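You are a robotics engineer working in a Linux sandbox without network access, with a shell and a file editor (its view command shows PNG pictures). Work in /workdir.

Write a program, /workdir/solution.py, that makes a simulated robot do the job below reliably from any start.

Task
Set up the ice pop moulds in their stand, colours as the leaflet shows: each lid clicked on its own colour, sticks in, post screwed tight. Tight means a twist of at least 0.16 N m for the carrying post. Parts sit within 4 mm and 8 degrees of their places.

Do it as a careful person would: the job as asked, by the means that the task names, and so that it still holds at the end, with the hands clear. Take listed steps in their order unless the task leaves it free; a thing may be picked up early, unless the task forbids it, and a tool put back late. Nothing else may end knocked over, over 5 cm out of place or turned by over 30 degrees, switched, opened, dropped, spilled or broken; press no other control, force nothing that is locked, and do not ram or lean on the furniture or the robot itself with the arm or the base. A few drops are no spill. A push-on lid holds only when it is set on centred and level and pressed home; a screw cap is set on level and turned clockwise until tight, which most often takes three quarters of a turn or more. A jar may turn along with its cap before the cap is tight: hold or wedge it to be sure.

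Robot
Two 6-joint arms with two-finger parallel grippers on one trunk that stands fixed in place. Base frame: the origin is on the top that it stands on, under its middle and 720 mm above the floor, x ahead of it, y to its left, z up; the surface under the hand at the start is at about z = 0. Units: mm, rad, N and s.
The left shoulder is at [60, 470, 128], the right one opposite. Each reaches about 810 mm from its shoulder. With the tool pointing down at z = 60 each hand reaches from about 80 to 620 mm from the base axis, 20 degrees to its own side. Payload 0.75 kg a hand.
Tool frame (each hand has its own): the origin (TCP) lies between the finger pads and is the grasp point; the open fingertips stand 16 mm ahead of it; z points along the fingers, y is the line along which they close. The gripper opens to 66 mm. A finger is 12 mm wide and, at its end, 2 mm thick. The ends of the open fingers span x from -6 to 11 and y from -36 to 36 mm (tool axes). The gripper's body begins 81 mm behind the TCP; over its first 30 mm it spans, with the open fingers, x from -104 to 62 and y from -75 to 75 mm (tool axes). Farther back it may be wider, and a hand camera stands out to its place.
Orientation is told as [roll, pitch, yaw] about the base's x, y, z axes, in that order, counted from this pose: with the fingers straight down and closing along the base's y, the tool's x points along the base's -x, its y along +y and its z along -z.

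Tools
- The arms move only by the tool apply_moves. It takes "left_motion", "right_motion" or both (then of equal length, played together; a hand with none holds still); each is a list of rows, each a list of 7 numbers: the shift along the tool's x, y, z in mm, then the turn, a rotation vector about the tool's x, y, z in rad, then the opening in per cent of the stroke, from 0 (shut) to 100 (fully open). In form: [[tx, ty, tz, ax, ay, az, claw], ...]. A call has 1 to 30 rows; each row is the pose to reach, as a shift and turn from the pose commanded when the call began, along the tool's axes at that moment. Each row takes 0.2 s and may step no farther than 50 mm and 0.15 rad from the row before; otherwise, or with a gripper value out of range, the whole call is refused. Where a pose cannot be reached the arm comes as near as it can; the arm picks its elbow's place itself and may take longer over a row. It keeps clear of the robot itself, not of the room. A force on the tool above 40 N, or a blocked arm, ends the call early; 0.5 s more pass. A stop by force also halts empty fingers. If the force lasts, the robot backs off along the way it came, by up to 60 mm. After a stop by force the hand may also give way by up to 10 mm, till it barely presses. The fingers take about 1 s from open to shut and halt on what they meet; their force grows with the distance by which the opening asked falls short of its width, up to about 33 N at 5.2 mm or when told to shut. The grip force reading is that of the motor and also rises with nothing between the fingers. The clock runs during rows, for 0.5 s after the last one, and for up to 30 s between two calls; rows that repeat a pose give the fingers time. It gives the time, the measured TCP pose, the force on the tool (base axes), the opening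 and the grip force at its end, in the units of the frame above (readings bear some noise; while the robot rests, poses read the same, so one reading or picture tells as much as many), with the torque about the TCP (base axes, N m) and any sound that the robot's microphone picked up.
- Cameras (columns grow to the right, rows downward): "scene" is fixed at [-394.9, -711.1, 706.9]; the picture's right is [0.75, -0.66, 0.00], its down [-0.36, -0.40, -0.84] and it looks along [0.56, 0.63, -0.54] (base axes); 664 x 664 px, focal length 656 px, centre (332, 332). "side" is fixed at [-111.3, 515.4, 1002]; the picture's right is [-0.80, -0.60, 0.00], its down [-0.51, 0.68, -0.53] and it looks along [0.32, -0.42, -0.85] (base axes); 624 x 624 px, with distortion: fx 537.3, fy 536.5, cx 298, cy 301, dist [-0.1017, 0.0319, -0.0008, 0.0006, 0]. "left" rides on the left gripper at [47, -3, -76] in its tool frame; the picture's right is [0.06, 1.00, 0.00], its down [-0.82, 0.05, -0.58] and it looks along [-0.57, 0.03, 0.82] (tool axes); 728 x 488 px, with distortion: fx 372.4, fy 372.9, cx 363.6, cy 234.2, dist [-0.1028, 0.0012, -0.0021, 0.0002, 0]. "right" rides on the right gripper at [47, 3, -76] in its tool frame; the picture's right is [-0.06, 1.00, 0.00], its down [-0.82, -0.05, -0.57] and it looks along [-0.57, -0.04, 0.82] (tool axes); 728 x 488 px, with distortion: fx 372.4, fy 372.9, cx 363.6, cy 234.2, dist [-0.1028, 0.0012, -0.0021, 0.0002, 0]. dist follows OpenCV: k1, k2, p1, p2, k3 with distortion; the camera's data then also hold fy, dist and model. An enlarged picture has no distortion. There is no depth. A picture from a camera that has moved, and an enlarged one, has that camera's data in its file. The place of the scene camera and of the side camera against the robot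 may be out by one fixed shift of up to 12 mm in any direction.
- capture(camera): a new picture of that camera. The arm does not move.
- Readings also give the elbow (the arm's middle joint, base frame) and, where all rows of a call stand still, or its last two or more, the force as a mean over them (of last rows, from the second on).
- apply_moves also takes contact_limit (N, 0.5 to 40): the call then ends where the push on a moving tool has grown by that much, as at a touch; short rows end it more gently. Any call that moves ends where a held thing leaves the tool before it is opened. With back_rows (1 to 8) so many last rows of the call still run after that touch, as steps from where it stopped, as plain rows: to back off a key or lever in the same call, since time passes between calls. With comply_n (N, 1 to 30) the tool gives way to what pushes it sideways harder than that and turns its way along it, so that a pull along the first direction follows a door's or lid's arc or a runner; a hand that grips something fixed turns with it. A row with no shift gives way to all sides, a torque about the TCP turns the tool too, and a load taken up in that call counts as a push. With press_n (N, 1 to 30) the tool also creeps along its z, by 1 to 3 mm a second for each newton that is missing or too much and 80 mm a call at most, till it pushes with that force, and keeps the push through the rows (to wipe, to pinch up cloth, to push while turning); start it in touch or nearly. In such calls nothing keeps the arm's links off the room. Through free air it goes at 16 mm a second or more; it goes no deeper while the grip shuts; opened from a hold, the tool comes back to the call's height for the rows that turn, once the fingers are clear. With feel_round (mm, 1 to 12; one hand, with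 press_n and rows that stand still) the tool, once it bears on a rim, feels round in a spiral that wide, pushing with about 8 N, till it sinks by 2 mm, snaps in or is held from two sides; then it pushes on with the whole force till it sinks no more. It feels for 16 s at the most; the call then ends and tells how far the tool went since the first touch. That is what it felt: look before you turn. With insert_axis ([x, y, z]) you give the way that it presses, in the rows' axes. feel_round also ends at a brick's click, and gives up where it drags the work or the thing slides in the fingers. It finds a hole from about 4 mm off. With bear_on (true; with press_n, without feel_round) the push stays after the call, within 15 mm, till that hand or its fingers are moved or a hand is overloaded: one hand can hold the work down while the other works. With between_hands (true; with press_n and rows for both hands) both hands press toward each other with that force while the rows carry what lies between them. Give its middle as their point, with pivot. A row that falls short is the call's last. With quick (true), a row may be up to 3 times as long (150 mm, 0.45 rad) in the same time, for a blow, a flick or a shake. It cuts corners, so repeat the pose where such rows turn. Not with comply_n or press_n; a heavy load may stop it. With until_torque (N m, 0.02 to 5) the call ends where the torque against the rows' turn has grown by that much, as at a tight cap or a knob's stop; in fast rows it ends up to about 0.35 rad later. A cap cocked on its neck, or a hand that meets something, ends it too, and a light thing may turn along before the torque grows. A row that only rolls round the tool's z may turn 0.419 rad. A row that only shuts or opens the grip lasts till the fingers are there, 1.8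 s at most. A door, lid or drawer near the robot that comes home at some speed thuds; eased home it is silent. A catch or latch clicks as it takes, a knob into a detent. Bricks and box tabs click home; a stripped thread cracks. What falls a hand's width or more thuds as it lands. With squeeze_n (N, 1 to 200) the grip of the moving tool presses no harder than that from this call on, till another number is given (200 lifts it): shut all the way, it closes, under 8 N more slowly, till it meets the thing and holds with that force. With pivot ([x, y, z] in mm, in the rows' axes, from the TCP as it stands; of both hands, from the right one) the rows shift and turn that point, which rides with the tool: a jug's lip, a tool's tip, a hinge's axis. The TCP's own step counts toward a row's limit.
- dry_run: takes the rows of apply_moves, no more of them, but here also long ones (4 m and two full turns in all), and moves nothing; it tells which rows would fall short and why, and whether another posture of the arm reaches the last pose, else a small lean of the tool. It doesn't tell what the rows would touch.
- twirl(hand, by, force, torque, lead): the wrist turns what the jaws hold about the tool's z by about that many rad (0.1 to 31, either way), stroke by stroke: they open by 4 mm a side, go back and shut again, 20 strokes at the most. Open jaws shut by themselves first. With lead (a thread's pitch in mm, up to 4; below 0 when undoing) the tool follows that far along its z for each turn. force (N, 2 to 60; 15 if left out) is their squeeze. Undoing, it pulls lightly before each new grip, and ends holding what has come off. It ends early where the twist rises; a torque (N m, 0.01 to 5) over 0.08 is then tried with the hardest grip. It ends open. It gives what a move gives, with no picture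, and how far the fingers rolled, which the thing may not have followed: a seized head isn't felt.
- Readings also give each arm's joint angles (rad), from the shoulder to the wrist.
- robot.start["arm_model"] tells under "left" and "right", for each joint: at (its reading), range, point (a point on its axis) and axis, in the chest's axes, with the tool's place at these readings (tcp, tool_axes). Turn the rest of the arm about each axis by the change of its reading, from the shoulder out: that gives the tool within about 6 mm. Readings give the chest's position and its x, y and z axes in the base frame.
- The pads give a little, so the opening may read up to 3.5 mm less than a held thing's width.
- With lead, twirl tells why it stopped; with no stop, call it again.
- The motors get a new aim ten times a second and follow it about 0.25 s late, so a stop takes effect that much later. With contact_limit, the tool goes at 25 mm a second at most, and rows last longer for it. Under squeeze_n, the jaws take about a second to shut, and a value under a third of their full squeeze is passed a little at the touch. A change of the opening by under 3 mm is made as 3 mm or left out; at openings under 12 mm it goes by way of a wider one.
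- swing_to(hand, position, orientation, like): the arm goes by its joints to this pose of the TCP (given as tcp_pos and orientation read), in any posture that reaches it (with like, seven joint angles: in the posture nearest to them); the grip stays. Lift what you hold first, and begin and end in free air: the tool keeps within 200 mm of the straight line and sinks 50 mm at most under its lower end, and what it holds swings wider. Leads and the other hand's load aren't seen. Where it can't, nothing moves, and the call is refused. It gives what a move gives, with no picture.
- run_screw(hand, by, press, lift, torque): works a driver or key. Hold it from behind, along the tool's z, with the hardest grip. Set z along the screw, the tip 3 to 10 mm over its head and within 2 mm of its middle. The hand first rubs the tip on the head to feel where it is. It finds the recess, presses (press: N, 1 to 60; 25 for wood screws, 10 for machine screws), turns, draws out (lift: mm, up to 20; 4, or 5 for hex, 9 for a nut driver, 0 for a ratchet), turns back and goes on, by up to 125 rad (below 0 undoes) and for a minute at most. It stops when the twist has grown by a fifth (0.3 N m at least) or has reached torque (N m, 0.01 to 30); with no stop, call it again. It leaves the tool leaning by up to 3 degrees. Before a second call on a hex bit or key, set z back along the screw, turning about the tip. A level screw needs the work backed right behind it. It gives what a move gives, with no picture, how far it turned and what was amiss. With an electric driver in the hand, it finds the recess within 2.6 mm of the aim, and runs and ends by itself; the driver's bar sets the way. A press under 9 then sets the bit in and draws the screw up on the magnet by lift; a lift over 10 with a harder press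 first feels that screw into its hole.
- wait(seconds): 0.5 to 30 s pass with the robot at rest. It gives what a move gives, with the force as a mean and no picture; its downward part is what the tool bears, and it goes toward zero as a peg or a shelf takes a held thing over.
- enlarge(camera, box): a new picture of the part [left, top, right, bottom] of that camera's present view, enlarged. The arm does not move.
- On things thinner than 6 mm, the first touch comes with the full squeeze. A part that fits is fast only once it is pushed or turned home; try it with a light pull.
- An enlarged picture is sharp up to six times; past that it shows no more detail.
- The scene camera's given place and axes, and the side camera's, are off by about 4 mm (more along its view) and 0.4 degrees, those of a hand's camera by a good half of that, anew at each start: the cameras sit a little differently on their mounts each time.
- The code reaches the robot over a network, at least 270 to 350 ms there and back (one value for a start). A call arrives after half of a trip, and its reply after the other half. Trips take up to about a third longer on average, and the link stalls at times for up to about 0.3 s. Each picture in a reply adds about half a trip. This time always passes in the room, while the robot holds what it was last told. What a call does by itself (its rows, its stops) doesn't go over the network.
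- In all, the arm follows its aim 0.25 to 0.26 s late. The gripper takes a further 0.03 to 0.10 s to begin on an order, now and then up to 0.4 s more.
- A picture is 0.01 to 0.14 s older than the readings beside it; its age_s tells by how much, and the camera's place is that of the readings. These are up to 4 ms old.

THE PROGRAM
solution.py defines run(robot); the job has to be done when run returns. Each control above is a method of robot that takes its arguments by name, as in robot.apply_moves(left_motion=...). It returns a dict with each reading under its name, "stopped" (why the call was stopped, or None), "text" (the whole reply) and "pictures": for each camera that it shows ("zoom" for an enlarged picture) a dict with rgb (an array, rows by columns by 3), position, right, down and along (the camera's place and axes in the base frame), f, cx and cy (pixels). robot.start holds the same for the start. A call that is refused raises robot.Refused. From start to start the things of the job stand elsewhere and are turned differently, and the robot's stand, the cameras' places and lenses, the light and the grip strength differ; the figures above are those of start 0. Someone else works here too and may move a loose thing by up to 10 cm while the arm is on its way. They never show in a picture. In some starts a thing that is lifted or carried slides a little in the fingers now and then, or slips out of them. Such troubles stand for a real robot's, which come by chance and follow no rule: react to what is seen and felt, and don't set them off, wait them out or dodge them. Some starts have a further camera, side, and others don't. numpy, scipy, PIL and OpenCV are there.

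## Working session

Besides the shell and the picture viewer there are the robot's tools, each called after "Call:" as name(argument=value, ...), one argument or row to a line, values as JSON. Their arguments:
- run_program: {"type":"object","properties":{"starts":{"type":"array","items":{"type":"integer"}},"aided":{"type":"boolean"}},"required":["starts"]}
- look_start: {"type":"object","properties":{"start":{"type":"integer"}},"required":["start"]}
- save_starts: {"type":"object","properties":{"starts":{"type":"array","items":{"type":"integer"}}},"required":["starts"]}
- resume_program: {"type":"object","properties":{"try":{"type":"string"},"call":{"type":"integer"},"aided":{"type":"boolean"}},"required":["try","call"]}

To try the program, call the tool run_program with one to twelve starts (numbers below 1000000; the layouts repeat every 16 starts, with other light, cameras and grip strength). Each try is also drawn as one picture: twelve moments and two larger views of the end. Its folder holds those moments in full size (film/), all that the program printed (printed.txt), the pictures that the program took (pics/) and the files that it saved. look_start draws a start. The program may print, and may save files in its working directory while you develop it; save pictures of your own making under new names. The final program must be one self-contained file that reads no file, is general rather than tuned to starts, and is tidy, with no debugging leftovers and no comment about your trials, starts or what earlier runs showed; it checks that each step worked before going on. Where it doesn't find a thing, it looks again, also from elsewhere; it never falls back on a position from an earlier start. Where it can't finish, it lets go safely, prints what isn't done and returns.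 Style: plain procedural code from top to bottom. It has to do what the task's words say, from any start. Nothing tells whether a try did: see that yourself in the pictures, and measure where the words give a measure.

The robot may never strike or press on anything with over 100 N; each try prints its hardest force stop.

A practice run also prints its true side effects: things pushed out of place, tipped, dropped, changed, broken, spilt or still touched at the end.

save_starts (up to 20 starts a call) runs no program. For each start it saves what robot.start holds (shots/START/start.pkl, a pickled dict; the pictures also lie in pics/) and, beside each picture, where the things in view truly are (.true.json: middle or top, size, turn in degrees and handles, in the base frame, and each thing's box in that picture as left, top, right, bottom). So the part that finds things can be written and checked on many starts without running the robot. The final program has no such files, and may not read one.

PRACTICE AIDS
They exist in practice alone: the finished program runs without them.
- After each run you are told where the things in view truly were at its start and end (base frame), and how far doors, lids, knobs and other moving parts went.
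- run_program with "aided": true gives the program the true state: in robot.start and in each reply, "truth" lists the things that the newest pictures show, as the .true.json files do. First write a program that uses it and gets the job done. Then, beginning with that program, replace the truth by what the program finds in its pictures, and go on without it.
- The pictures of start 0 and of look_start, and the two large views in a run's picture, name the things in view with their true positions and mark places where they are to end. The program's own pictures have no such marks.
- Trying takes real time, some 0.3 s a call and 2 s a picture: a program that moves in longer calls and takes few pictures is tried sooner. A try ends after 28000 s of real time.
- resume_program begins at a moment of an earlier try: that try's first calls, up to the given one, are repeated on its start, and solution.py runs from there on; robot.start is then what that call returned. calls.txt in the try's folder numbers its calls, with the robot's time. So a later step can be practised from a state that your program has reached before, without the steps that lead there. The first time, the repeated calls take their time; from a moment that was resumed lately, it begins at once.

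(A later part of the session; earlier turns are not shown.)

View /workdir/v/a.png

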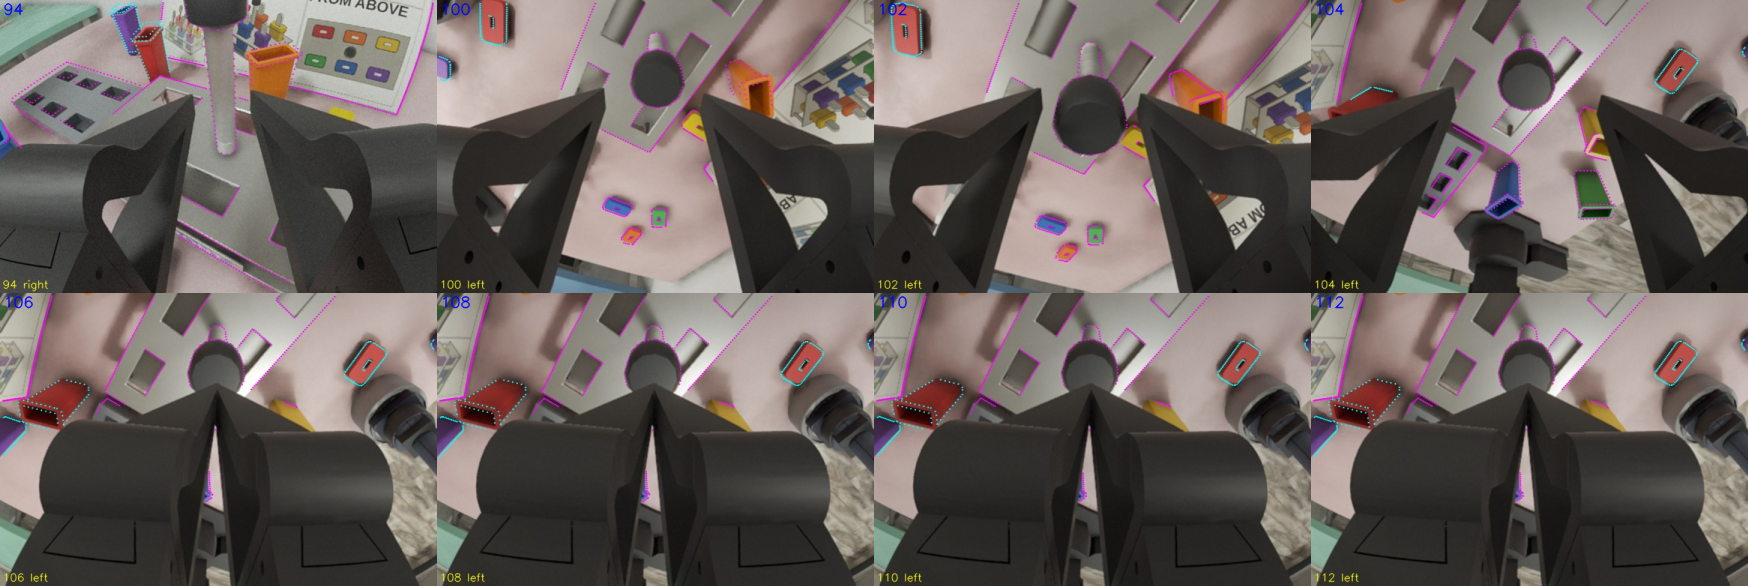

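```bash
cd /workdir; ls; ls src dev runs; wc -l src/*.py; cat dev/mk.sh
```

```text
__pycache__
dev
pics
runs
shots
solution.py
src
start0
v
dev:
d1.py
d2.py
d3.py
d4.py
d5.py
d6.py
d7.py
dims.py
exp1.py
exp2.py
exp3.py
exp4.py
exp5.py
exp6.py
exp7.py
exp8.py
exphead.py
fit0.py
h.py
kin0.py
lib.py
mk.sh
r1.py
res1.pkl
s1.py
show.py
stand.pkl
t1.py
t10.py
t11.py
t12.py
t13.py
t2.py
t3.py
t4.py
t5.py
t6.py
t7.py
t8.py
t9.py
u.py
world0.pkl
world10.pkl
world12.pkl
world3.pkl
world4.pkl
world5.pkl
world7.pkl

runs:
002_start0
003_start0
004_start0
005_start0
005_start16
005_start32
006_start0
007_start0
008_start1
008_start2
009_start0
009_start1
009_start2
009_start3
010_start0
011_start0
011_start3
012_start1
012_start10
012_start11
012_start12
012_start13
012_start2
012_start4
012_start5
012_start6
012_start7
012_start8
012_start9
013_start0
013_start3
014_start0
015_start0
016_start0
017_start0

src:
a_geom.py
b_arm.py
c_shape.py
d_models.py
e_see.py
f_find.py
g_travel.py
h_survey.py
i_plan.py
j_watch.py
k_act.py
  100 src/a_geom.py
  173 src/b_arm.py
   86 src/c_shape.py
   99 src/d_models.py
  345 src/e_see.py
  232 src/f_find.py
  138 src/g_travel.py
  175 src/h_survey.py
  138 src/i_plan.py
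  137 src/j_watch.py
  147 src/k_act.py
 1770 total
#!/bin/bash
# usage: mk.sh [extra files] -> solution.py
cd /workdir; cat $(ls src/*.py) "$@" > solution.py; python -m py_compile solution.py && wc -l solution.py
```

```bash
cd /workdir; cat src/a_geom.py src/b_arm.py
```

```text
"""Ice pop set: screw the post on, then put in the moulds, the lids and the sticks.

Lengths are in mm, angles in rad, poses are 4 x 4 matrices in the base frame.
Each part is found by fitting its outline to the pictures. A grip is chosen that is
free of collisions at both ends; the hand's camera then guides the pick and the placing.
"""
import functools
import itertools

import cv2
import numpy as np
from numpy.linalg import inv, norm
from scipy.optimize import least_squares
from scipy.spatial import ConvexHull
from scipy.spatial.transform import Rotation

HANDS = ("left", "right")
COLOURS = ("red", "orange", "yellow", "green", "blue", "purple")
UP = np.array([0.0, 0.0, 1.0])


# ---------------------------------------------------------------- poses

def rot_x(a):
    c, s = np.cos(a), np.sin(a)
    return np.array([[1, 0, 0], [0, c, -s], [0, s, c]])


def rot_y(a):
    c, s = np.cos(a), np.sin(a)
    return np.array([[c, 0, s], [0, 1, 0], [-s, 0, c]])


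def rot_z(a):
    c, s = np.cos(a), np.sin(a)
    return np.array([[c, -s, 0], [s, c, 0], [0, 0, 1]])


def pose(R=None, p=(0, 0, 0)):
    T = np.eye(4)
    if R is not None:
        T[:3, :3] = R
    T[:3, 3] = p
    return T


def shift(x, y, z):
    return pose(None, (x, y, z))


def flat(x, y, yaw, z=0.0):
    return pose(rot_z(yaw), (x, y, z))


def twist(x):
    """The pose for a shift and a rotation vector."""
    return pose(cv2.Rodrigues(np.array(x[3:6], float))[0], x[:3])


def untwist(T):
    return np.r_[T[:3, 3], Rotation.from_matrix(T[:3, :3]).as_rotvec()]


def apply(T, P):
    return np.asarray(P) @ T[:3, :3].T + T[:3, 3]


def unit(v):
    return v / (norm(v, axis=-1, keepdims=True) + 1e-12)


def angle(a, b):
    return float(np.arccos(np.clip(unit(a) @ unit(b), -1, 1)))


def wrap(a):
    return (a + np.pi) % (2 * np.pi) - np.pi


def heading(T):
    return np.arctan2(T[1, 0], T[0, 0])


def level(T):
    return flat(*T[:2, 3], heading(T))


def blend(A, B, t):
    turn = untwist(inv(A) @ B)[3:]
    return pose(A[:3, :3] @ twist(np.r_[0, 0, 0, turn * t])[:3, :3], A[:3, 3] + (B[:3, 3] - A[:3, 3]) * t)


HALF_TURN = flat(0, 0, np.pi)
FINGERS_DOWN = np.diag([-1.0, 1.0, -1.0])


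def tool_pose(x, y, z, yaw=0.0, pitch=0.0):
    return pose(rot_z(yaw) @ rot_y(pitch) @ FINGERS_DOWN, (x, y, z))


# ---------------------------------------------------------------- the arms

SHOULDERS = dict(left=np.array([60.0, 470, 128]), right=np.array([60.0, -470, 128]))
UPPER_ARM, UPPER_BEND, FOREARM, HAND_LENGTH = np.hypot(300, 59.55), np.arctan2(59.55, 300), 300.0, 199.7
WRIST_TO_TOOL = np.array([[0.0, 0, 1], [0, 1, 0], [-1, 0, 0]])
LOWEST = np.array([-2.5, -1.6, 0.5, -2.8, 0.3, -2.85])
HIGHEST = np.array([2.5, 1.12, 2.85, 2.8, 2.05, 2.85])
STROKE = 66.0

arms = {}


class Failed(Exception):
    """A step did not work; the message says why."""


def elbow_and_wrist(hand, q):
    out = np.array([np.cos(q[0]), np.sin(q[0]), 0])
    elbow = SHOULDERS[hand] + UPPER_ARM * (out * np.sin(q[1] + UPPER_BEND) + UP * np.cos(q[1] + UPPER_BEND))
    return elbow, elbow + FOREARM * (out * np.sin(q[1] + q[2]) + UP * np.cos(q[1] + q[2]))


def forward(hand, q):
    """The tool's pose at these six joint angles."""
    R = rot_z(q[0]) @ rot_y(q[1] + q[2] - np.pi / 2) @ rot_x(q[3]) @ rot_y(q[4]) @ rot_x(q[5]) @ WRIST_TO_TOOL
    return pose(R, elbow_and_wrist(hand, q)[1] + HAND_LENGTH * R[:, 2])


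def joints_for(hand, T):
    """The joint angles for tool poses, elbow up and wrist bent down; out of reach the arm is stretched."""
    w = T[..., :3, 3] - HAND_LENGTH * T[..., :3, 2] - SHOULDERS[hand]
    turn, rise = np.arctan2(w[..., 1], w[..., 0]), np.arctan2(w[..., 2], np.hypot(w[..., 0], w[..., 1]))
    d = np.clip(norm(w, axis=-1), 20, UPPER_ARM + FOREARM - 0.01)
    upper = np.pi / 2 - rise - np.arccos((UPPER_ARM ** 2 + d * d - FOREARM ** 2) / (2 * UPPER_ARM * d)) - UPPER_BEND
    fore = np.arccos((FOREARM ** 2 + d * d - UPPER_ARM ** 2) / (2 * FOREARM * d)) - rise
    c, s, flatness, drop = np.cos(turn), np.sin(turn), np.cos(fore), np.sin(fore)
    forearm = np.stack([c * flatness, s * flatness, -drop, -s, c, 0 * c, c * drop, s * drop, flatness], -1)
    M = forearm.reshape(w.shape + (3,)) @ T[..., :3, :3] @ WRIST_TO_TOOL.T
    return np.stack([turn, upper, fore + np.pi / 2 - upper, np.arctan2(M[..., 1, 0], -M[..., 2, 0]),
                     np.arccos(np.clip(M[..., 0, 0], -1, 1)), np.arctan2(M[..., 0, 1], M[..., 0, 2])], -1)


def leeway(hand, q):
    """How far the nearest joint is from the end of its range; below 0 the pose is not to be used."""
    q = q - arms[hand]["offset"]
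    return np.minimum(q - LOWEST, HIGHEST - q).min(-1)


def read_pose(reply, hand):
    return pose(Rotation.from_euler("xyz", reply[hand + "_orientation"]).as_matrix() @ FINGERS_DOWN,
                reply[hand + "_tcp_pos"])


def joints(hand):
    return arms[hand]["read"] + arms[hand]["offset"]


def tool(hand):
    """Where the tool truly is: the readings, put right by the calibration."""
    return forward(hand, joints(hand))


def note(reply):
    for hand in HANDS:
        arm = arms[hand]
        arm.update(read=joints_for(hand, read_pose(reply, hand)), width=reply[hand + "_width"],
                   force=np.array(reply[hand + "_ft_force"]))
        if arm["holds"]:
            move_thing(arm["holds"], tool(hand) @ arm["grip"])
    return reply


def set_up_arms(start):
    for hand in HANDS:
        mount = inv(read_pose(start, hand)) @ camera_pose(start["pictures"][hand])
        arms[hand] = dict(offset=np.zeros(6), mount=mount, aim=None, claw=STROKE,
                          trim=np.zeros((2, 6)), holds=None, grip=None, span=0.0)
    note(start)


def command(hand, read, way):
    """The pose to command so that the joints, which sag and rub, come to these readings going that way."""
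    r = norm((elbow_and_wrist(hand, read)[1] - SHOULDERS[hand])[:2])
    sag = np.array([0, 0.07 * r - 7.5, 5.5, 0, 0, 0]) / 1000
    friction = np.array([2.2, 0.026 * r + 7.0, 7.2, 3.0, 3.4, 2.8]) / 1000
    back, forth = arms[hand]["trim"]
    return forward(hand, read - sag + (forth + back) / 2 + way * (friction + (forth - back) / 2))


def take_aim(robot, hand):
    """Give the arm its present place as an absolute aim, since some calls leave the aim unknown."""
    arm = arms[hand]
    arm["aim"] = command(hand, arm["read"], 0)
    orientation = Rotation.from_matrix(arm["aim"][:3, :3] @ FINGERS_DOWN).as_euler("xyz")
    try:
        note(robot.swing_to(hand=hand, position=arm["aim"][:3, 3].tolist(), orientation=orientation.tolist()))
    except robot.Refused:
        arm["aim"] = forward(hand, arm["read"])


def send(robot, hand, aims, **options):
    """Play a list of commanded poses."""
    arm = arms[hand]
    claw = float(np.clip(100 * arm["claw"] / STROKE, 0, 100))
    for k in range(0, len(aims), 18):
        part = aims[k:k + 18]
        rows = [untwist(inv(arm["aim"]) @ T).tolist() + [claw] for T in part]
        reply = note(robot.apply_moves(**{hand + "_motion": rows}, **options))
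        arm["aim"] = part[-1]
        if reply["stopped"] or "press_n" in options:
            take_aim(robot, hand)
            break
    if arm["holds"] and arm["width"] < 0.5 * arm["span"]:
        name, arm["holds"] = arm["holds"], None
        lose(name, True)
        raise Failed("the %s slipped out of the fingers" % name)
    return reply


def drive(robot, hand, path, step=36, free=True):
    """Follow a path of true joint angles against sag and friction; a free move refines their estimates."""
    arm = arms[hand]
    q, way, aims = arm["read"], np.zeros(6), []
    for goal in path:
        goal = goal - arm["offset"]
        length = norm(forward(hand, q)[:3, 3] - forward(hand, goal)[:3, 3])
        count = int(max(length / step, abs(goal - q)[:3].max() * 450 / step, abs(goal - q).sum() / 0.15)) + 1
        way = np.where(abs(goal - q) > 0.0008, np.sign(goal - q), way)
        aims += [command(hand, at, way) for at in np.linspace(q, goal, count + 1)[1:]]
        q = goal
    reply = send(robot, hand, spaced(arm["aim"], aims + aims[-1:] * 2 + [command(hand, q, 0)]))
    if free and not reply["stopped"]:
        error = np.clip(q - arm["read"], -0.012, 0.012)
        arm["trim"] = np.clip(arm["trim"] + 0.35 * error * [way < 0, way > 0], -0.015, 0.015)
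    return reply


def spaced(last, aims):
    """The same commanded poses, with more between them where a row would be too long."""
    out = []
    for T in aims:
        D = untwist(inv(last) @ T)
        count = int(max(norm(D[:3]) / 48, norm(D[3:]) / 0.14)) + 1
        out += [blend(last, T, (k + 1) / count) for k in range(count)]
        last = T
    return out


def line(hand, A, B):
    count = int(max(norm(A[:3, 3] - B[:3, 3]) / 15, norm(untwist(inv(A) @ B)[3:]) / 0.1)) + 1
    return [joints_for(hand, blend(A, B, (k + 1) / count)) for k in range(count)]


def glide(robot, hand, T, step=20, free=True):
    """Move the tool in a straight line."""
    return drive(robot, hand, line(hand, tool(hand), T), step, free)


def settle(robot, hand, T, point=(0, 0, 0), within=0.7, tries=4):
    """Creep up on a pose until that point of the tool lies right; it gives the error that is left."""
    for _ in range(tries):
        if norm((apply(tool(hand), point) - apply(T, point)) * [1, 1, 0.6]) < within:
            break
        if glide(robot, hand, T)["stopped"]:
            break
    return apply(tool(hand), point) - apply(T, point)


def set_jaws(robot, hand, opening, squeeze=200):
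    arms[hand]["claw"] = opening
    return send(robot, hand, [arms[hand]["aim"]] * (2 if opening == 0 else 1), squeeze_n=squeeze)
```

```bash
cd /workdir; cat src/c_shape.py src/d_models.py
```

```text
# ---------------------------------------------------------------- shapes

def ring(a, b, z, r=0.0, x=0.0, y=0.0, steps=4):
    """A level rectangle with half sides a and b and corner radius r."""
    points = []
    for k, (i, j) in enumerate(((1, 1), (-1, 1), (-1, -1), (1, -1))):
        for t in (k + np.linspace(0, 1, steps + 1 if r else 1)) * np.pi / 2:
            points.append((x + i * (a - r) + r * np.cos(t), y + j * (b - r) + r * np.sin(t), z))
    return np.array(points)


def circle(r, z, x=0.0, y=0.0, n=24):
    t = np.arange(n) * 2 * np.pi / n
    return np.c_[x + r * np.cos(t), y + r * np.sin(t), np.full(n, float(z))]


def box(x0, x1, y0, y1, z0, z1):
    return np.array(list(itertools.product((x0, x1), (y0, y1), (z0, z1))), float)


def turned(*sections, x=0.0, y=0.0, n=16):
    """A round solid from its (radius, height) sections."""
    return np.vstack([circle(r, z, x, y, n) for r, z in sections])


def creases(points):
    """The planes of a convex solid, and its edges with the normals of their two faces."""
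    hull = ConvexHull(points)
    normals = hull.equations[:, :3]
    edges = [(points[np.delete(corners, n)], (normals[i], normals[j]))
             for i, corners in enumerate(hull.simplices) for n, j in enumerate(hull.neighbors[i])
             if j > i and normals[i] @ normals[j] < 0.999999]
    return np.unique(hull.equations.round(4), axis=0), edges


def shape(solids, rims=(), bulk=None, plain=()):
    """A shape from convex solids (point sets) and the rims of the holes in their tops.

    A rim is (points, sharp); the far side of a rim that is not sharp is not looked for.
    The bulk is what can be bumped into, and the plain solids lack the thing's colour.
    """
    planes, edges = [], []
    for k, points in enumerate(solids):
        sides, lines = creases(points)
        planes.append(sides)
        edges += [(ends, faces, k, points.mean(0), False) for ends, faces in lines]
    for points, sharp in rims:
        for a, b in zip(points, np.roll(points, -1, 0)):
            wall = unit(np.cross(UP, b - a))
            edges.append(((a, b), (UP, wall), -1, (a + b) / 2 - wall, sharp))
    form = dict(zip(("ends", "faces", "owner", "inner", "sharp"), map(np.array, zip(*edges))))
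    hulls = [creases(points) for points in bulk or solids]
    skin = np.vstack([np.linspace(a, b, int(norm(a - b) / 6) + 2) for _, lines in hulls for (a, b), _ in lines])
    corners = np.vstack(bulk or solids)
    middle = (corners.min(0) + corners.max(0)) / 2
    form.update(planes=planes, painted=~np.isin(form["owner"], plain), bulk=[sides for sides, _ in hulls],
                skin=skin[np.unique((skin / 4).round(), axis=0, return_index=True)[1]], corners=corners,
                paint=np.vstack([points for k, points in enumerate(bulk or solids) if k not in plain]),
                box=(corners.min(0), corners.max(0)), middle=middle, radius=norm(corners - middle, axis=1).max())
    return form


def distance(form, T, P, most=30.0):
    """How far the nearest of the points P stays from a shape at the pose T, up to a limit."""
    P = apply(inv(T), P)
    P = P[((P > form["box"][0] - most) & (P < form["box"][1] + most)).all(1)]
    return min([most] + [(P @ planes[:, :3].T + planes[:, 3]).max(1).min() for planes in form["bulk"] if len(P)])


def gap(form, T, other, U):
    A, B = apply(T, form["corners"]), apply(U, other["corners"])
    if (A.min(0) > B.max(0) + 30).any() or (B.min(0) > A.max(0) + 30).any():
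        return 30.0
    return min(distance(form, T, apply(U, other["skin"])), distance(other, U, apply(T, form["skin"])))


def resting(form, *down):
    """The pose in which a shape lies on the face nearest to that direction, its middle over the origin."""
    normals = ConvexHull(form["corners"]).equations[:, :3]
    face = normals[(normals @ down).argmax()]
    axis = np.cross(face, -UP) if abs(face[2]) < 0.999 else np.array([1.0, 0, 0])
    R = Rotation.from_rotvec(unit(axis) * angle(face, -UP)).as_matrix()
    x, y, _ = R @ form["middle"]
    return pose(R, (-x, -y, -(form["corners"] @ R[2]).min()))


# ---------------------------------------------------------------- the things

def stick_solids(x=0.0, y=0.0, z=0.0):
    top = [(9.8 * np.cos(t), side, 98.2 + 9.8 * np.sin(t)) for t in np.linspace(0, np.pi, 9) for side in (-3.9, 3.9)]
    return [np.vstack([ring(9.8, 3.9, 65), top]) + (x, y, z), box(-5.4, 5.4, -1.5, 1.5, 0, 65) + (x, y, z)]


def tray_like(a, b, z, x, y, sharp):
    return [(ring(a, b, z, 0, i * x, j * y), sharp) for j in (-1, 1) for i in (1, 0, -1)]


PLATE, FLOOR, MOULD_TOP, LID_PLUG, STICK_BLADE = 59.0, 5.0, 88.0, 7.0, 65.0
SLOTS = [shift(85 * i, 40 * j, FLOOR) for j in (-1, 1) for i in (1, 0, -1)]
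STICK_SEATS = [shift(45 * i, 22 * j, 7) for i in (-1, 0, 1) for j in (-1, 1)]
LEAFLET_LEAN = pose(rot_y(np.radians(30)))
PANEL = apply(LEAFLET_LEAN, [(0, -126 + 43 * i, 65 - 21 * j) for j in (-1, 1) for i in (1, 0, -1)] + [(0, -126, 65)])

LID_CAP = np.vstack([ring(28, 16, LID_PLUG, 6.2), ring(28, 16, 15.5, 6.2), ring(27.1, 15.1, 17, 5.3)])
STUD = turned((3.9, PLATE), (3.9, PLATE + 11), (3, PLATE + 12), n=12)
BLOCK = box(-115, 75, -40, 40, 0, 41)
SHEET = apply(LEAFLET_LEAN, box(0, 0.5, -210, 210, 0, 300))
MOULD_BODY = np.vstack([ring(21, 8.4, 0, 3.3), ring(22, 9.4, 1, 4.3), ring(25, 13, 84, 4.3)])
LID_SEAT = shift(0, 0, MOULD_TOP - LID_PLUG)
STICK_SEAT = shift(0, 0, 17 - STICK_BLADE)
FORMS = dict(
    capped=shape([MOULD_BODY, np.vstack([ring(28, 16, 84, 6.2), apply(LID_SEAT, LID_CAP)])],
                 [(apply(LID_SEAT, ring(7.4, 3.45, 17, 1, steps=2)), False)]),
    mould=shape([MOULD_BODY,
                 np.vstack([ring(28, 16, 84, 6.2), ring(28, 16, 87.35, 6.2), ring(27.35, 15.35, MOULD_TOP, 5.55)])],
                [(ring(23, 11, MOULD_TOP, 1, steps=2), True)]),
    lid=shape([LID_CAP], [(ring(7.4, 3.45, 17, 1, steps=2), False)],
              [LID_CAP, np.vstack([ring(21, 9, 0), ring(22.5, 10.5, LID_PLUG)])]),
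    stick=shape(stick_solids()),
    post=shape([turned((8, 0), (8, 98)), turned((8, 98), (15, 102), (15, 120.3), (12, 124))], plain=[0]),
    stand=shape([box(-135, 135, -70, 70, PLATE - 0.3, PLATE), box(-134.5, 134.5, -69, 69, FLOOR - 0.3, FLOOR), STUD]
                + [turned((4.8, FLOOR), (4.8, PLATE - 3), x=125 * i, y=60 * j, n=12) for i in (-1, 1) for j in (-1, 1)],
                tray_like(25.1, 13.3, PLATE, 85, 40, False), [box(-135, 135, -70, 70, 0, PLATE), STUD]),
    block=shape([BLOCK], [(circle(9, 41, -90, 0, 12), True)]),
    tray=shape([box(-107, 107, -62, 62, 0, 23)], tray_like(23.4, 11.5, 23, 69.5, 35, True)),
    leaflet=shape([SHEET], bulk=[np.vstack([SHEET, [(192, -210, 0), (192, 210, 0)]])]),
    robot=shape([turned((58, 0), (58, 50), (36, 110), n=12), np.vstack([circle(26, 100, n=8), circle(26, 580, -150, n=8)])]
                + [turned(*size, x=60, y=y, n=8) for y in (-470, 470) for size in (((112, 0), (112, 12)), ((72, 0), (72, 170)))]))
RESTS = {kind: [resting(FORMS[kind], *down) for down in ways] for kind, ways in dict(
    mould=((0, 0, -1), (0, 1, -0.08), (1, 0, -0.07), (0, 0, 1)), lid=((0, 0, -1), (0, 1, 0), (0, 0, 1)),
    post=((1, 0, -0.07), (0, 0, 1)), stick=((0, 1, 0),)).items()}
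FULL_BLOCK = shape([BLOCK] + [s for T in STICK_SEATS for s in stick_solids(*T[:3, 3])], [(circle(9, 41, -90, 0, 12), True)])


def finger(opening, side, sections):
    """A finger from its sections: (z, least x, most x, inner face, outer face)."""
    return np.array([(x, side * (opening / 2 + y), z) for z, x0, x1, y0, y1 in sections for x in (x0, x1) for y in (y0, y1)])


FINGER_TIP = ((16, -1, 9, -0.07, 1.75), (-50, -25, 22, 6.65, 30.9))
FINGER = ((16, -2, 10, 0, 2), (-31, -18.5, 19, 4.7, 23.5), (-51, -26, 27, 6.7, 27.5), (-73, -28, 29, 8, 27.5))
HAND_BODY = [box(-21, 19, -76, 76, -110, -73), box(-41, 30, -76, 76, -110, -86), box(18, 62, -13, 13, -110, -72),
             box(-118, -38, -24, 24, -140, -91), turned((40, -110), (40, -235), n=8)]


@functools.lru_cache(None)
def finger_shape(opening):
    return shape([finger(opening, side, FINGER) for side in (-1, 1)])


@functools.lru_cache(None)
def hand_shape(opening):
    return shape([finger(opening, side, FINGER) for side in (-1, 1)] + HAND_BODY)


things = {}
lost = {}


def add_thing(name, kind, T, colour=None, host=None):
    things[name] = dict(kind=kind, form=FORMS[kind], T=T, colour=colour, host=host)


def move_thing(name, T):
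    """Give a thing a new pose; what sits in it goes along."""
    change = T @ inv(things[name]["T"])
    things[name]["T"] = T
    for other, thing in things.items():
        if thing["host"] == name:
            move_thing(other, change @ thing["T"])


def lose(name, fallen):
    """Note that a part is no longer where it was, and whether it fell."""
    lost[name] = dict(things.pop(name), fallen=fallen)


def guests(name):
    return [other for other, thing in things.items() if thing["host"] == name]


def rides_on(name, host):
    return name is not None and (name == host or rides_on(things[name]["host"], host))
```

```bash
cd /workdir; cat src/e_see.py
```

```text
# ---------------------------------------------------------------- pictures

HUES = dict(red=(-1, 15), orange=(28, 13), yellow=(52, 13), green=(122, 42), blue=(212, 26), purple=(274, 28))

fixed_cameras = {}
maps = {}
view_numbers = itertools.count()


def remembered(make):
    """Keep the latest maps that a function makes from views."""
    def recall(view, *more):
        key = (make, view["number"], more)
        maps[key] = maps.pop(key) if key in maps else make(view, *more)
        if len(maps) > 50:
            del maps[next(iter(maps))]
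        return maps[key]
    return recall


def camera_pose(picture):
    U, _, V = np.linalg.svd(np.c_[picture["right"], picture["down"], picture["along"]])
    return pose(U @ V, picture["position"])


def make_view(picture, camera):
    """A picture, made ready for fitting; for a hand's camera with the arm's readings."""
    view = dict(camera=camera, number=next(view_numbers), T=camera_pose(picture), rgb=picture["rgb"],
                size=np.array(picture["rgb"].shape[1::-1]),
                f=np.array([picture["f"], picture.get("fy", picture["f"])]), c=np.array([picture["cx"], picture["cy"]]),
                dist=np.array(picture.get("dist", np.zeros(5)), float))
    if camera in HANDS:
        view.update(read=arms[camera]["read"], width=arms[camera]["width"])
    return correct_view(view)


def correct_view(view):
    """Put the view's camera where the calibration says that it is."""
    camera = view["camera"]
    if camera in HANDS:
        view["tool"] = forward(camera, view["read"] + arms[camera]["offset"])
        view["T"] = view["tool"] @ arms[camera]["mount"]
    else:
        view["T"] = fixed_cameras.setdefault(camera, view["T"])
    return view


def look(robot, camera):
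    return make_view(robot.capture(camera=camera)["pictures"][camera], camera)


def project(view, P):
    """Pixels of points that are given in the camera's frame."""
    z = np.maximum(P[..., 2], 1.0)
    x, y = P[..., 0] / z, P[..., 1] / z
    k1, k2, p1, p2, k3 = view["dist"].tolist()
    r2 = np.minimum(x * x + y * y, 2.5)
    k = 1 + r2 * (k1 + r2 * (k2 + r2 * k3))
    u = x * k + 2 * p1 * x * y + p2 * (r2 + 2 * x * x)
    v = y * k + 2 * p2 * x * y + p1 * (r2 + 2 * y * y)
    (fx, fy), (cx, cy) = view["f"].tolist(), view["c"].tolist()
    return np.stack([u * fx + cx, v * fy + cy], -1)


def pixels(view, P):
    return project(view, apply(inv(view["T"]), P))


def in_picture(view, P, border=4):
    P = apply(inv(view["T"]), P)
    u = project(view, P)
    return (P[..., 2] > 15) & (u > border).all(-1) & (u < view["size"] - 1 - border).all(-1)


def rays(view, u):
    K = np.array([[view["f"][0], 0, view["c"][0]], [0, view["f"][1], view["c"][1]], [0, 0, 1]])
    xy = cv2.undistortPoints(np.array(u, float).reshape(-1, 1, 2), K, view["dist"])[:, 0]
    return unit(np.c_[xy, np.ones(len(xy))]) @ view["T"][:3, :3].T


def at_height(view, u, z):
    d = rays(view, u)
    return view["T"][:3, 3] + d * ((z - view["T"][2, 3]) / np.minimum(d[:, 2], -0.02))[:, None]


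def lookup(image, u):
    u = np.ascontiguousarray(u, np.float32)
    return cv2.remap(image, u, None, cv2.INTER_LINEAR, borderMode=cv2.BORDER_CONSTANT)


def smooth(view):
    return cv2.GaussianBlur(view["rgb"].astype(np.float32), (0, 0), 0.8)


@remembered
def lab_map(view):
    return cv2.transform(smooth(view), np.array([[1 / 3, 1 / 3, 1 / 3], [1, -1, 0], [0.5, 0.5, -1]]))


@remembered
def warmth_map(view):
    """How much redder than green each pixel is, whether lit or shaded."""
    lab = lab_map(view)
    return cv2.blur(lab[..., 1] / (lab[..., 0] + 25), (3, 3))


@remembered
def hsv_map(view):
    return cv2.split(cv2.cvtColor(smooth(view), cv2.COLOR_RGB2HSV))


@remembered
def colour_map(view, colour):
    """How well each pixel has that colour, from 0 to 1."""
    h, s, v = hsv_map(view)
    if colour == "dark":
        m = np.clip((0.64 - v / np.percentile(v[::4, ::4], 88)) / 0.12, 0, 1) * np.clip((32 - s * v) / 10, 0, 1)
    else:
        hue, width = HUES[colour]
        off = abs((h - hue + 180) % 360 - 180)
        least = 0.40 if colour == "red" else 0.24
        m = np.clip((width - off) / 4 + 0.5, 0, 1) * np.clip((s - least) / 0.12, 0, 1) * np.clip((s * v - 10) / 10, 0, 1)
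    return m.astype(np.float32)


def clear_map(view):
    """1 where the robot does not hide the table."""
    if "clear" not in view:
        if view["camera"] in HANDS:
            mask = np.zeros(view["size"][::-1], np.uint8)
            skin = finger_shape(round(view["width"]))["skin"]
            for side in (-1, 1):
                u = pixels(view, apply(view["tool"], skin[(skin[:, 1] * side > 0) & (skin[:, 2] > -60)]))
                cv2.fillConvexPoly(mask, cv2.convexHull(u.astype(np.int32)), 1)
        else:
            mask = cv2.morphologyEx((colour_map(view, "dark") > 0.5).astype(np.uint8), cv2.MORPH_OPEN, np.ones((21, 21)))
        view["clear"] = 1 - cv2.dilate(mask, np.ones((9, 9)))
    return view["clear"]


def at_points(view, image, P):
    """The values of a view's map at the points P."""
    return lookup(image, pixels(view, P).reshape(-1, P.shape[-2], 2)).reshape(P.shape[:-1])


def visible(view, P):
    return in_picture(view, P) * at_points(view, clear_map(view), P).astype(float)


def edge_tensor(lab):
    """How the edges run at each pixel, as a normalised structure tensor."""
    lab = cv2.GaussianBlur(lab, (0, 0), 1.0)
    gx, gy = cv2.Sobel(lab, cv2.CV_32F, 1, 0) / 8, cv2.Sobel(lab, cv2.CV_32F, 0, 1) / 8
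    A = np.dstack([(gx * gx).sum(2), (gx * gy).sum(2), (gy * gy).sum(2)])
    return A / (A[..., :1] + A[..., 2:] + 7)


@remembered
def edge_map(view, blur):
    return cv2.GaussianBlur(edge_map(view, 0), (0, 0), blur) if blur else edge_tensor(lab_map(view))


def edge_strength(A, n):
    """The share of an edge that runs across the normal n, less that of other edges."""
    return A[..., 0] * (n[..., 0] ** 2 - 0.4) + 2 * A[..., 1] * n[..., 0] * n[..., 1] + A[..., 2] * (n[..., 1] ** 2 - 0.4)


def behind(planes, eye, P, margin):
    """Which of the points P a convex solid, grown by the margin, hides from the eye."""
    start = planes[:, :3] @ eye + planes[:, 3] - margin
    slope = (P - eye) @ planes[:, :3].T
    t = -start / np.where(abs(slope) < 1e-9, 1e-9, slope)
    enter = np.where(slope < 0, t, 0).max(1)
    leave = np.where(slope >= 0, t, 1).min(1)
    return enter < np.minimum(leave, 1)


def hidden(eye, P, screens):
    """Which points are hidden by any of the screens, each (shape, pose, margin)."""
    out = np.zeros(len(P), bool)
    way = P - eye
    length = norm(way, axis=1)
    for form, T, margin in screens:
        to_middle = apply(T, form["middle"]) - eye
        along = np.clip(way @ to_middle / length, 0, length)
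        near = ~out & (norm(way * (along / length)[:, None] - to_middle, axis=1) < form["radius"] + margin)
        if near.any():
            back = inv(T)
            for planes in form["bulk"]:
                out[near] |= behind(planes, apply(back, eye), apply(back, P[near]), margin)
    return out


def outline(view, form, T, screens=(), most=260, share=1.0):
    """The visible edge points of a shape at the pose T, in the shape's own frame."""
    C = inv(view["T"]) @ T
    eye = inv(C)[:3, 3]
    ends, owner = form["ends"], form["owner"]
    facing = np.einsum("ijk,ik->ij", form["faces"], unit(eye - ends.mean(1)))
    rim = (facing[:, 0] > 0.15) & (form["sharp"] | (facing[:, 1] < 0.1))
    index = np.flatnonzero(np.where(owner < 0, rim, facing[:, 0] * facing[:, 1] <= 0))
    u = project(view, apply(C, ends[index]))
    lengths = np.minimum(norm(u[:, 1] - u[:, 0], axis=1), 900)
    step = max(3.0, share * lengths.sum() / most)
    reach = np.cumsum(lengths)
    at = np.arange(step / 2, reach[-1], step)
    k = np.searchsorted(reach, at)
    t = ((reach[k] - at) / lengths[k])[:, None]
    index = index[k]
    X = ends[index, 0] * (1 - t) + ends[index, 1] * t
    across = unit(np.cross(ends[index, 1] - ends[index, 0], X - eye))
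    across *= np.sign(((X - form["inner"][index]) * across).sum(1))[:, None]
    keep = (in_picture if view["camera"] in HANDS else visible)(view, apply(T, X)) > 0.5
    solo = owner[index] >= 0
    for k, planes in enumerate(form["planes"]):
        other = owner[index] != k
        keep &= ~(other & behind(planes, eye, X + 0.3 * across, -0.1))
        solo &= ~(other & behind(planes, eye, X + 1.0 * across + unit(X - eye) * 400, 0))
    if keep.any():
        keep[keep] = ~hidden(view["T"][:3, 3], apply(T, X[keep]), screens)
    if share == 1 and step > 4 and keep.mean() < 0.4:
        return outline(view, form, T, screens, most, keep.mean() + 0.02)
    return dict(X=X[keep], along=unit(np.cross(X - eye, across))[keep], solo=solo[keep],
                painted=form["painted"][index[keep]], scale=view["f"][0] / norm(X - eye, axis=1)[keep], whole=len(X))


def edge_pixels(view, C, edge):
    """Pixels and outward normals of edge points; C holds one or more poses in the camera's frame."""
    X = np.stack([edge["X"], edge["X"] + 0.2 * edge["along"]]).astype(np.float32)
    C = C.astype(np.float32)
    u, ahead = (project(view, P @ np.swapaxes(C[..., :3, :3], -1, -2) + C[..., None, :3, 3]) for P in X)
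    du, dv = np.moveaxis(ahead - u, -1, 0)
    return u, np.stack([dv, -du], -1) / (np.hypot(du, dv) + 1e-6)[..., None]


def match_edges(view, C, edge, colour, reach):
    """For each edge point the likeliest edge in the picture, within reach pixels across it."""
    u, n = edge_pixels(view, C, edge)
    s = np.arange(-reach - 1.5, reach + 1.6, 0.5)
    grid = u[:, None] + s[None, :, None] * n[:, None]
    t = n[:, None, ::-1] * [1, -1]
    profile = sum(lookup(lab_map(view), grid + k * t) for k in (-2, -1, 0, 1, 2)) / 5
    g = norm(profile[:, 4:] - profile[:, :-4], axis=2)
    s, grid = s[2:-2], grid[:, 2:-2]
    score = np.sqrt(np.minimum(g, 60)) * np.exp(-0.5 * (s / (reach + 0.5)) ** 2)
    score *= (g >= np.roll(g, 1, 1)) & (g >= np.roll(g, -1, 1)) & (g > 4)
    score *= (grid > 3).all(-1) & (grid < view["size"] - 4).all(-1)
    score[:, [0, -1]] = 0
    if colour:
        M = colour_map(view, colour)
        score *= (lookup(M, grid - 2.5 * n[:, None]) > 0.4) | ~edge["painted"][:, None]
        if colour in HUES:
            score *= np.where(edge["solo"][:, None], 1 - 0.8 * lookup(M, grid + 2.5 * n[:, None]), 1)
    best = score.argmax(1).clip(1, len(s) - 2)
    rows = np.arange(len(u))
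    a, b, c = g[rows, best - 1], g[rows, best], g[rows, best + 1]
    offset = s[best] + np.clip(0.25 * (a - c) / np.minimum(a - 2 * b + c, -1e-6), -0.3, 0.3)
    weight = np.minimum(b / 14, 1) * (score[rows, best] > 0)
    return u + offset[:, None] * n, n, weight


def twists(x):
    T = np.tile(np.eye(4), (len(x), 1, 1))
    T[:, :3, :3] = Rotation.from_rotvec(x[:, 3:]).as_matrix()
    T[:, :3, 3] = x[:, :3]
    return T


def outline_score(view, edge, u, n, colour, blur):
    """For each set of pixels u, how much of an outline lies on edges and has the colour just inside."""
    score = edge_strength(lookup(edge_map(view, round(blur)), u), n).sum(1) * (1 + blur / 3)
    if colour:
        M = colour_map(view, colour)
        step = (1.5 + 1.5 * blur) * n
        score += (lookup(M, u - step) - lookup(M, u + step) * edge["solo"]) @ edge["painted"] * 0.6
    if colour == "dark":
        W = warmth_map(view)
        contrast = lookup(W, u + 3 * n) - lookup(W, u - 5 * edge["scale"][:, None] * n)
        score += np.clip(contrast / 0.06, -1, 1) @ ~edge["painted"] * 0.6
    return score


def search(views, form, colour, T, pivot, sigma, screens, start):
    """The twist about the pivot, within a few sigma, whose outline lies best on the pictures' edges."""
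    rng = np.random.default_rng(0)
    rest = inv(pivot) @ T
    pool, spread = start[None], 1.2
    for stage in range(4):
        x = pool[rng.integers(len(pool), size=700)] + rng.normal(size=(700, 6)) * sigma * spread
        x[:len(pool)] = pool
        poses = pivot @ twists(x) @ rest
        score, count = np.zeros(len(x)), 0
        for view, around in zip(views, screens):
            edge = outline(view, form, poses[0], around, 110)
            if len(edge["X"]) < 4:
                continue
            u, n = edge_pixels(view, inv(view["T"]) @ poses, edge)
            blur = np.clip(np.median(norm(u - u[0], axis=2)) * 0.16, 1, 6) if stage == 0 else max(1, 3 - stage)
            score += outline_score(view, edge, u, n, colour, blur)
            count += len(edge["X"])
        score = score / max(count, 1) - (0.002 * (x / sigma) ** 2 + 0.0004 * (x / sigma) ** 4).sum(1)
        pool = x[np.argsort(-score)[:(14, 8, 4, 1)[stage]]]
        spread *= 0.42
    return pool[0]


def fit(views, form, colour, T, pivot, sigma, screens, coarse=True, reaches=(6, 4, 3, 2, 2)):
    """Fit a shape's pose to the views, from the guess T.

    The pose may differ from the guess by a twist about the pivot with deviations sigma.
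    It gives the pose, the share of the visible outline that was found, and how sure each part of the twist is.
    """
    sigma = np.array(sigma, float)
    rest = inv(pivot) @ T
    x = search(views, form, colour, T, pivot, sigma, screens, np.zeros(6)) if coarse else np.zeros(6)
    nudges = np.r_[np.zeros((1, 6)), np.diag([0.05] * 3 + [0.0005] * 3)]
    result = dict(T=T, quality=0.0, count=0, seen=0.0, info=np.zeros((6, 6)), x=x)
    for reach in reaches:
        found, whole = [], 0
        for view, around in zip(views, screens):
            now = pivot @ twist(x) @ rest
            edge = outline(view, form, now, around)
            whole += edge["whole"]
            if len(edge["X"]) >= 4:
                found.append((view, edge["X"]) + match_edges(view, inv(view["T"]) @ now, edge, colour, reach))
        if not found:
            return result
        weight = np.concatenate([f[4] for f in found])
        for _ in range(3):
            poses = pivot @ twists(x + nudges) @ rest
            gaps = []
            for view, X, target, n, _ in found:
                C = inv(view["T"]) @ poses
                gaps.append(((project(view, X @ np.swapaxes(C[:, :3, :3], 1, 2) + C[:, None, :3, 3]) - target) * n).sum(2))
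            gaps = np.hstack(gaps)
            J = (gaps[1:] - gaps[0]).T / nudges[1:].sum(1)
            w = weight / (1 + (gaps[0] / (0.35 * reach)) ** 2) * min(1, 40 / len(weight)) / 0.6 ** 2
            info = (J * w[:, None]).T @ J
            x = x - np.linalg.solve(info + np.diag(sigma ** -2), J.T @ (w * gaps[0]) + x / sigma ** 2)
        good = (weight > 0) & (abs(gaps[0]) < 1.3)
        result = dict(T=pivot @ twist(x) @ rest, quality=float(good.mean()), count=int(good.sum()),
                      seen=len(good) / whole, info=info, x=x)
    return result
```

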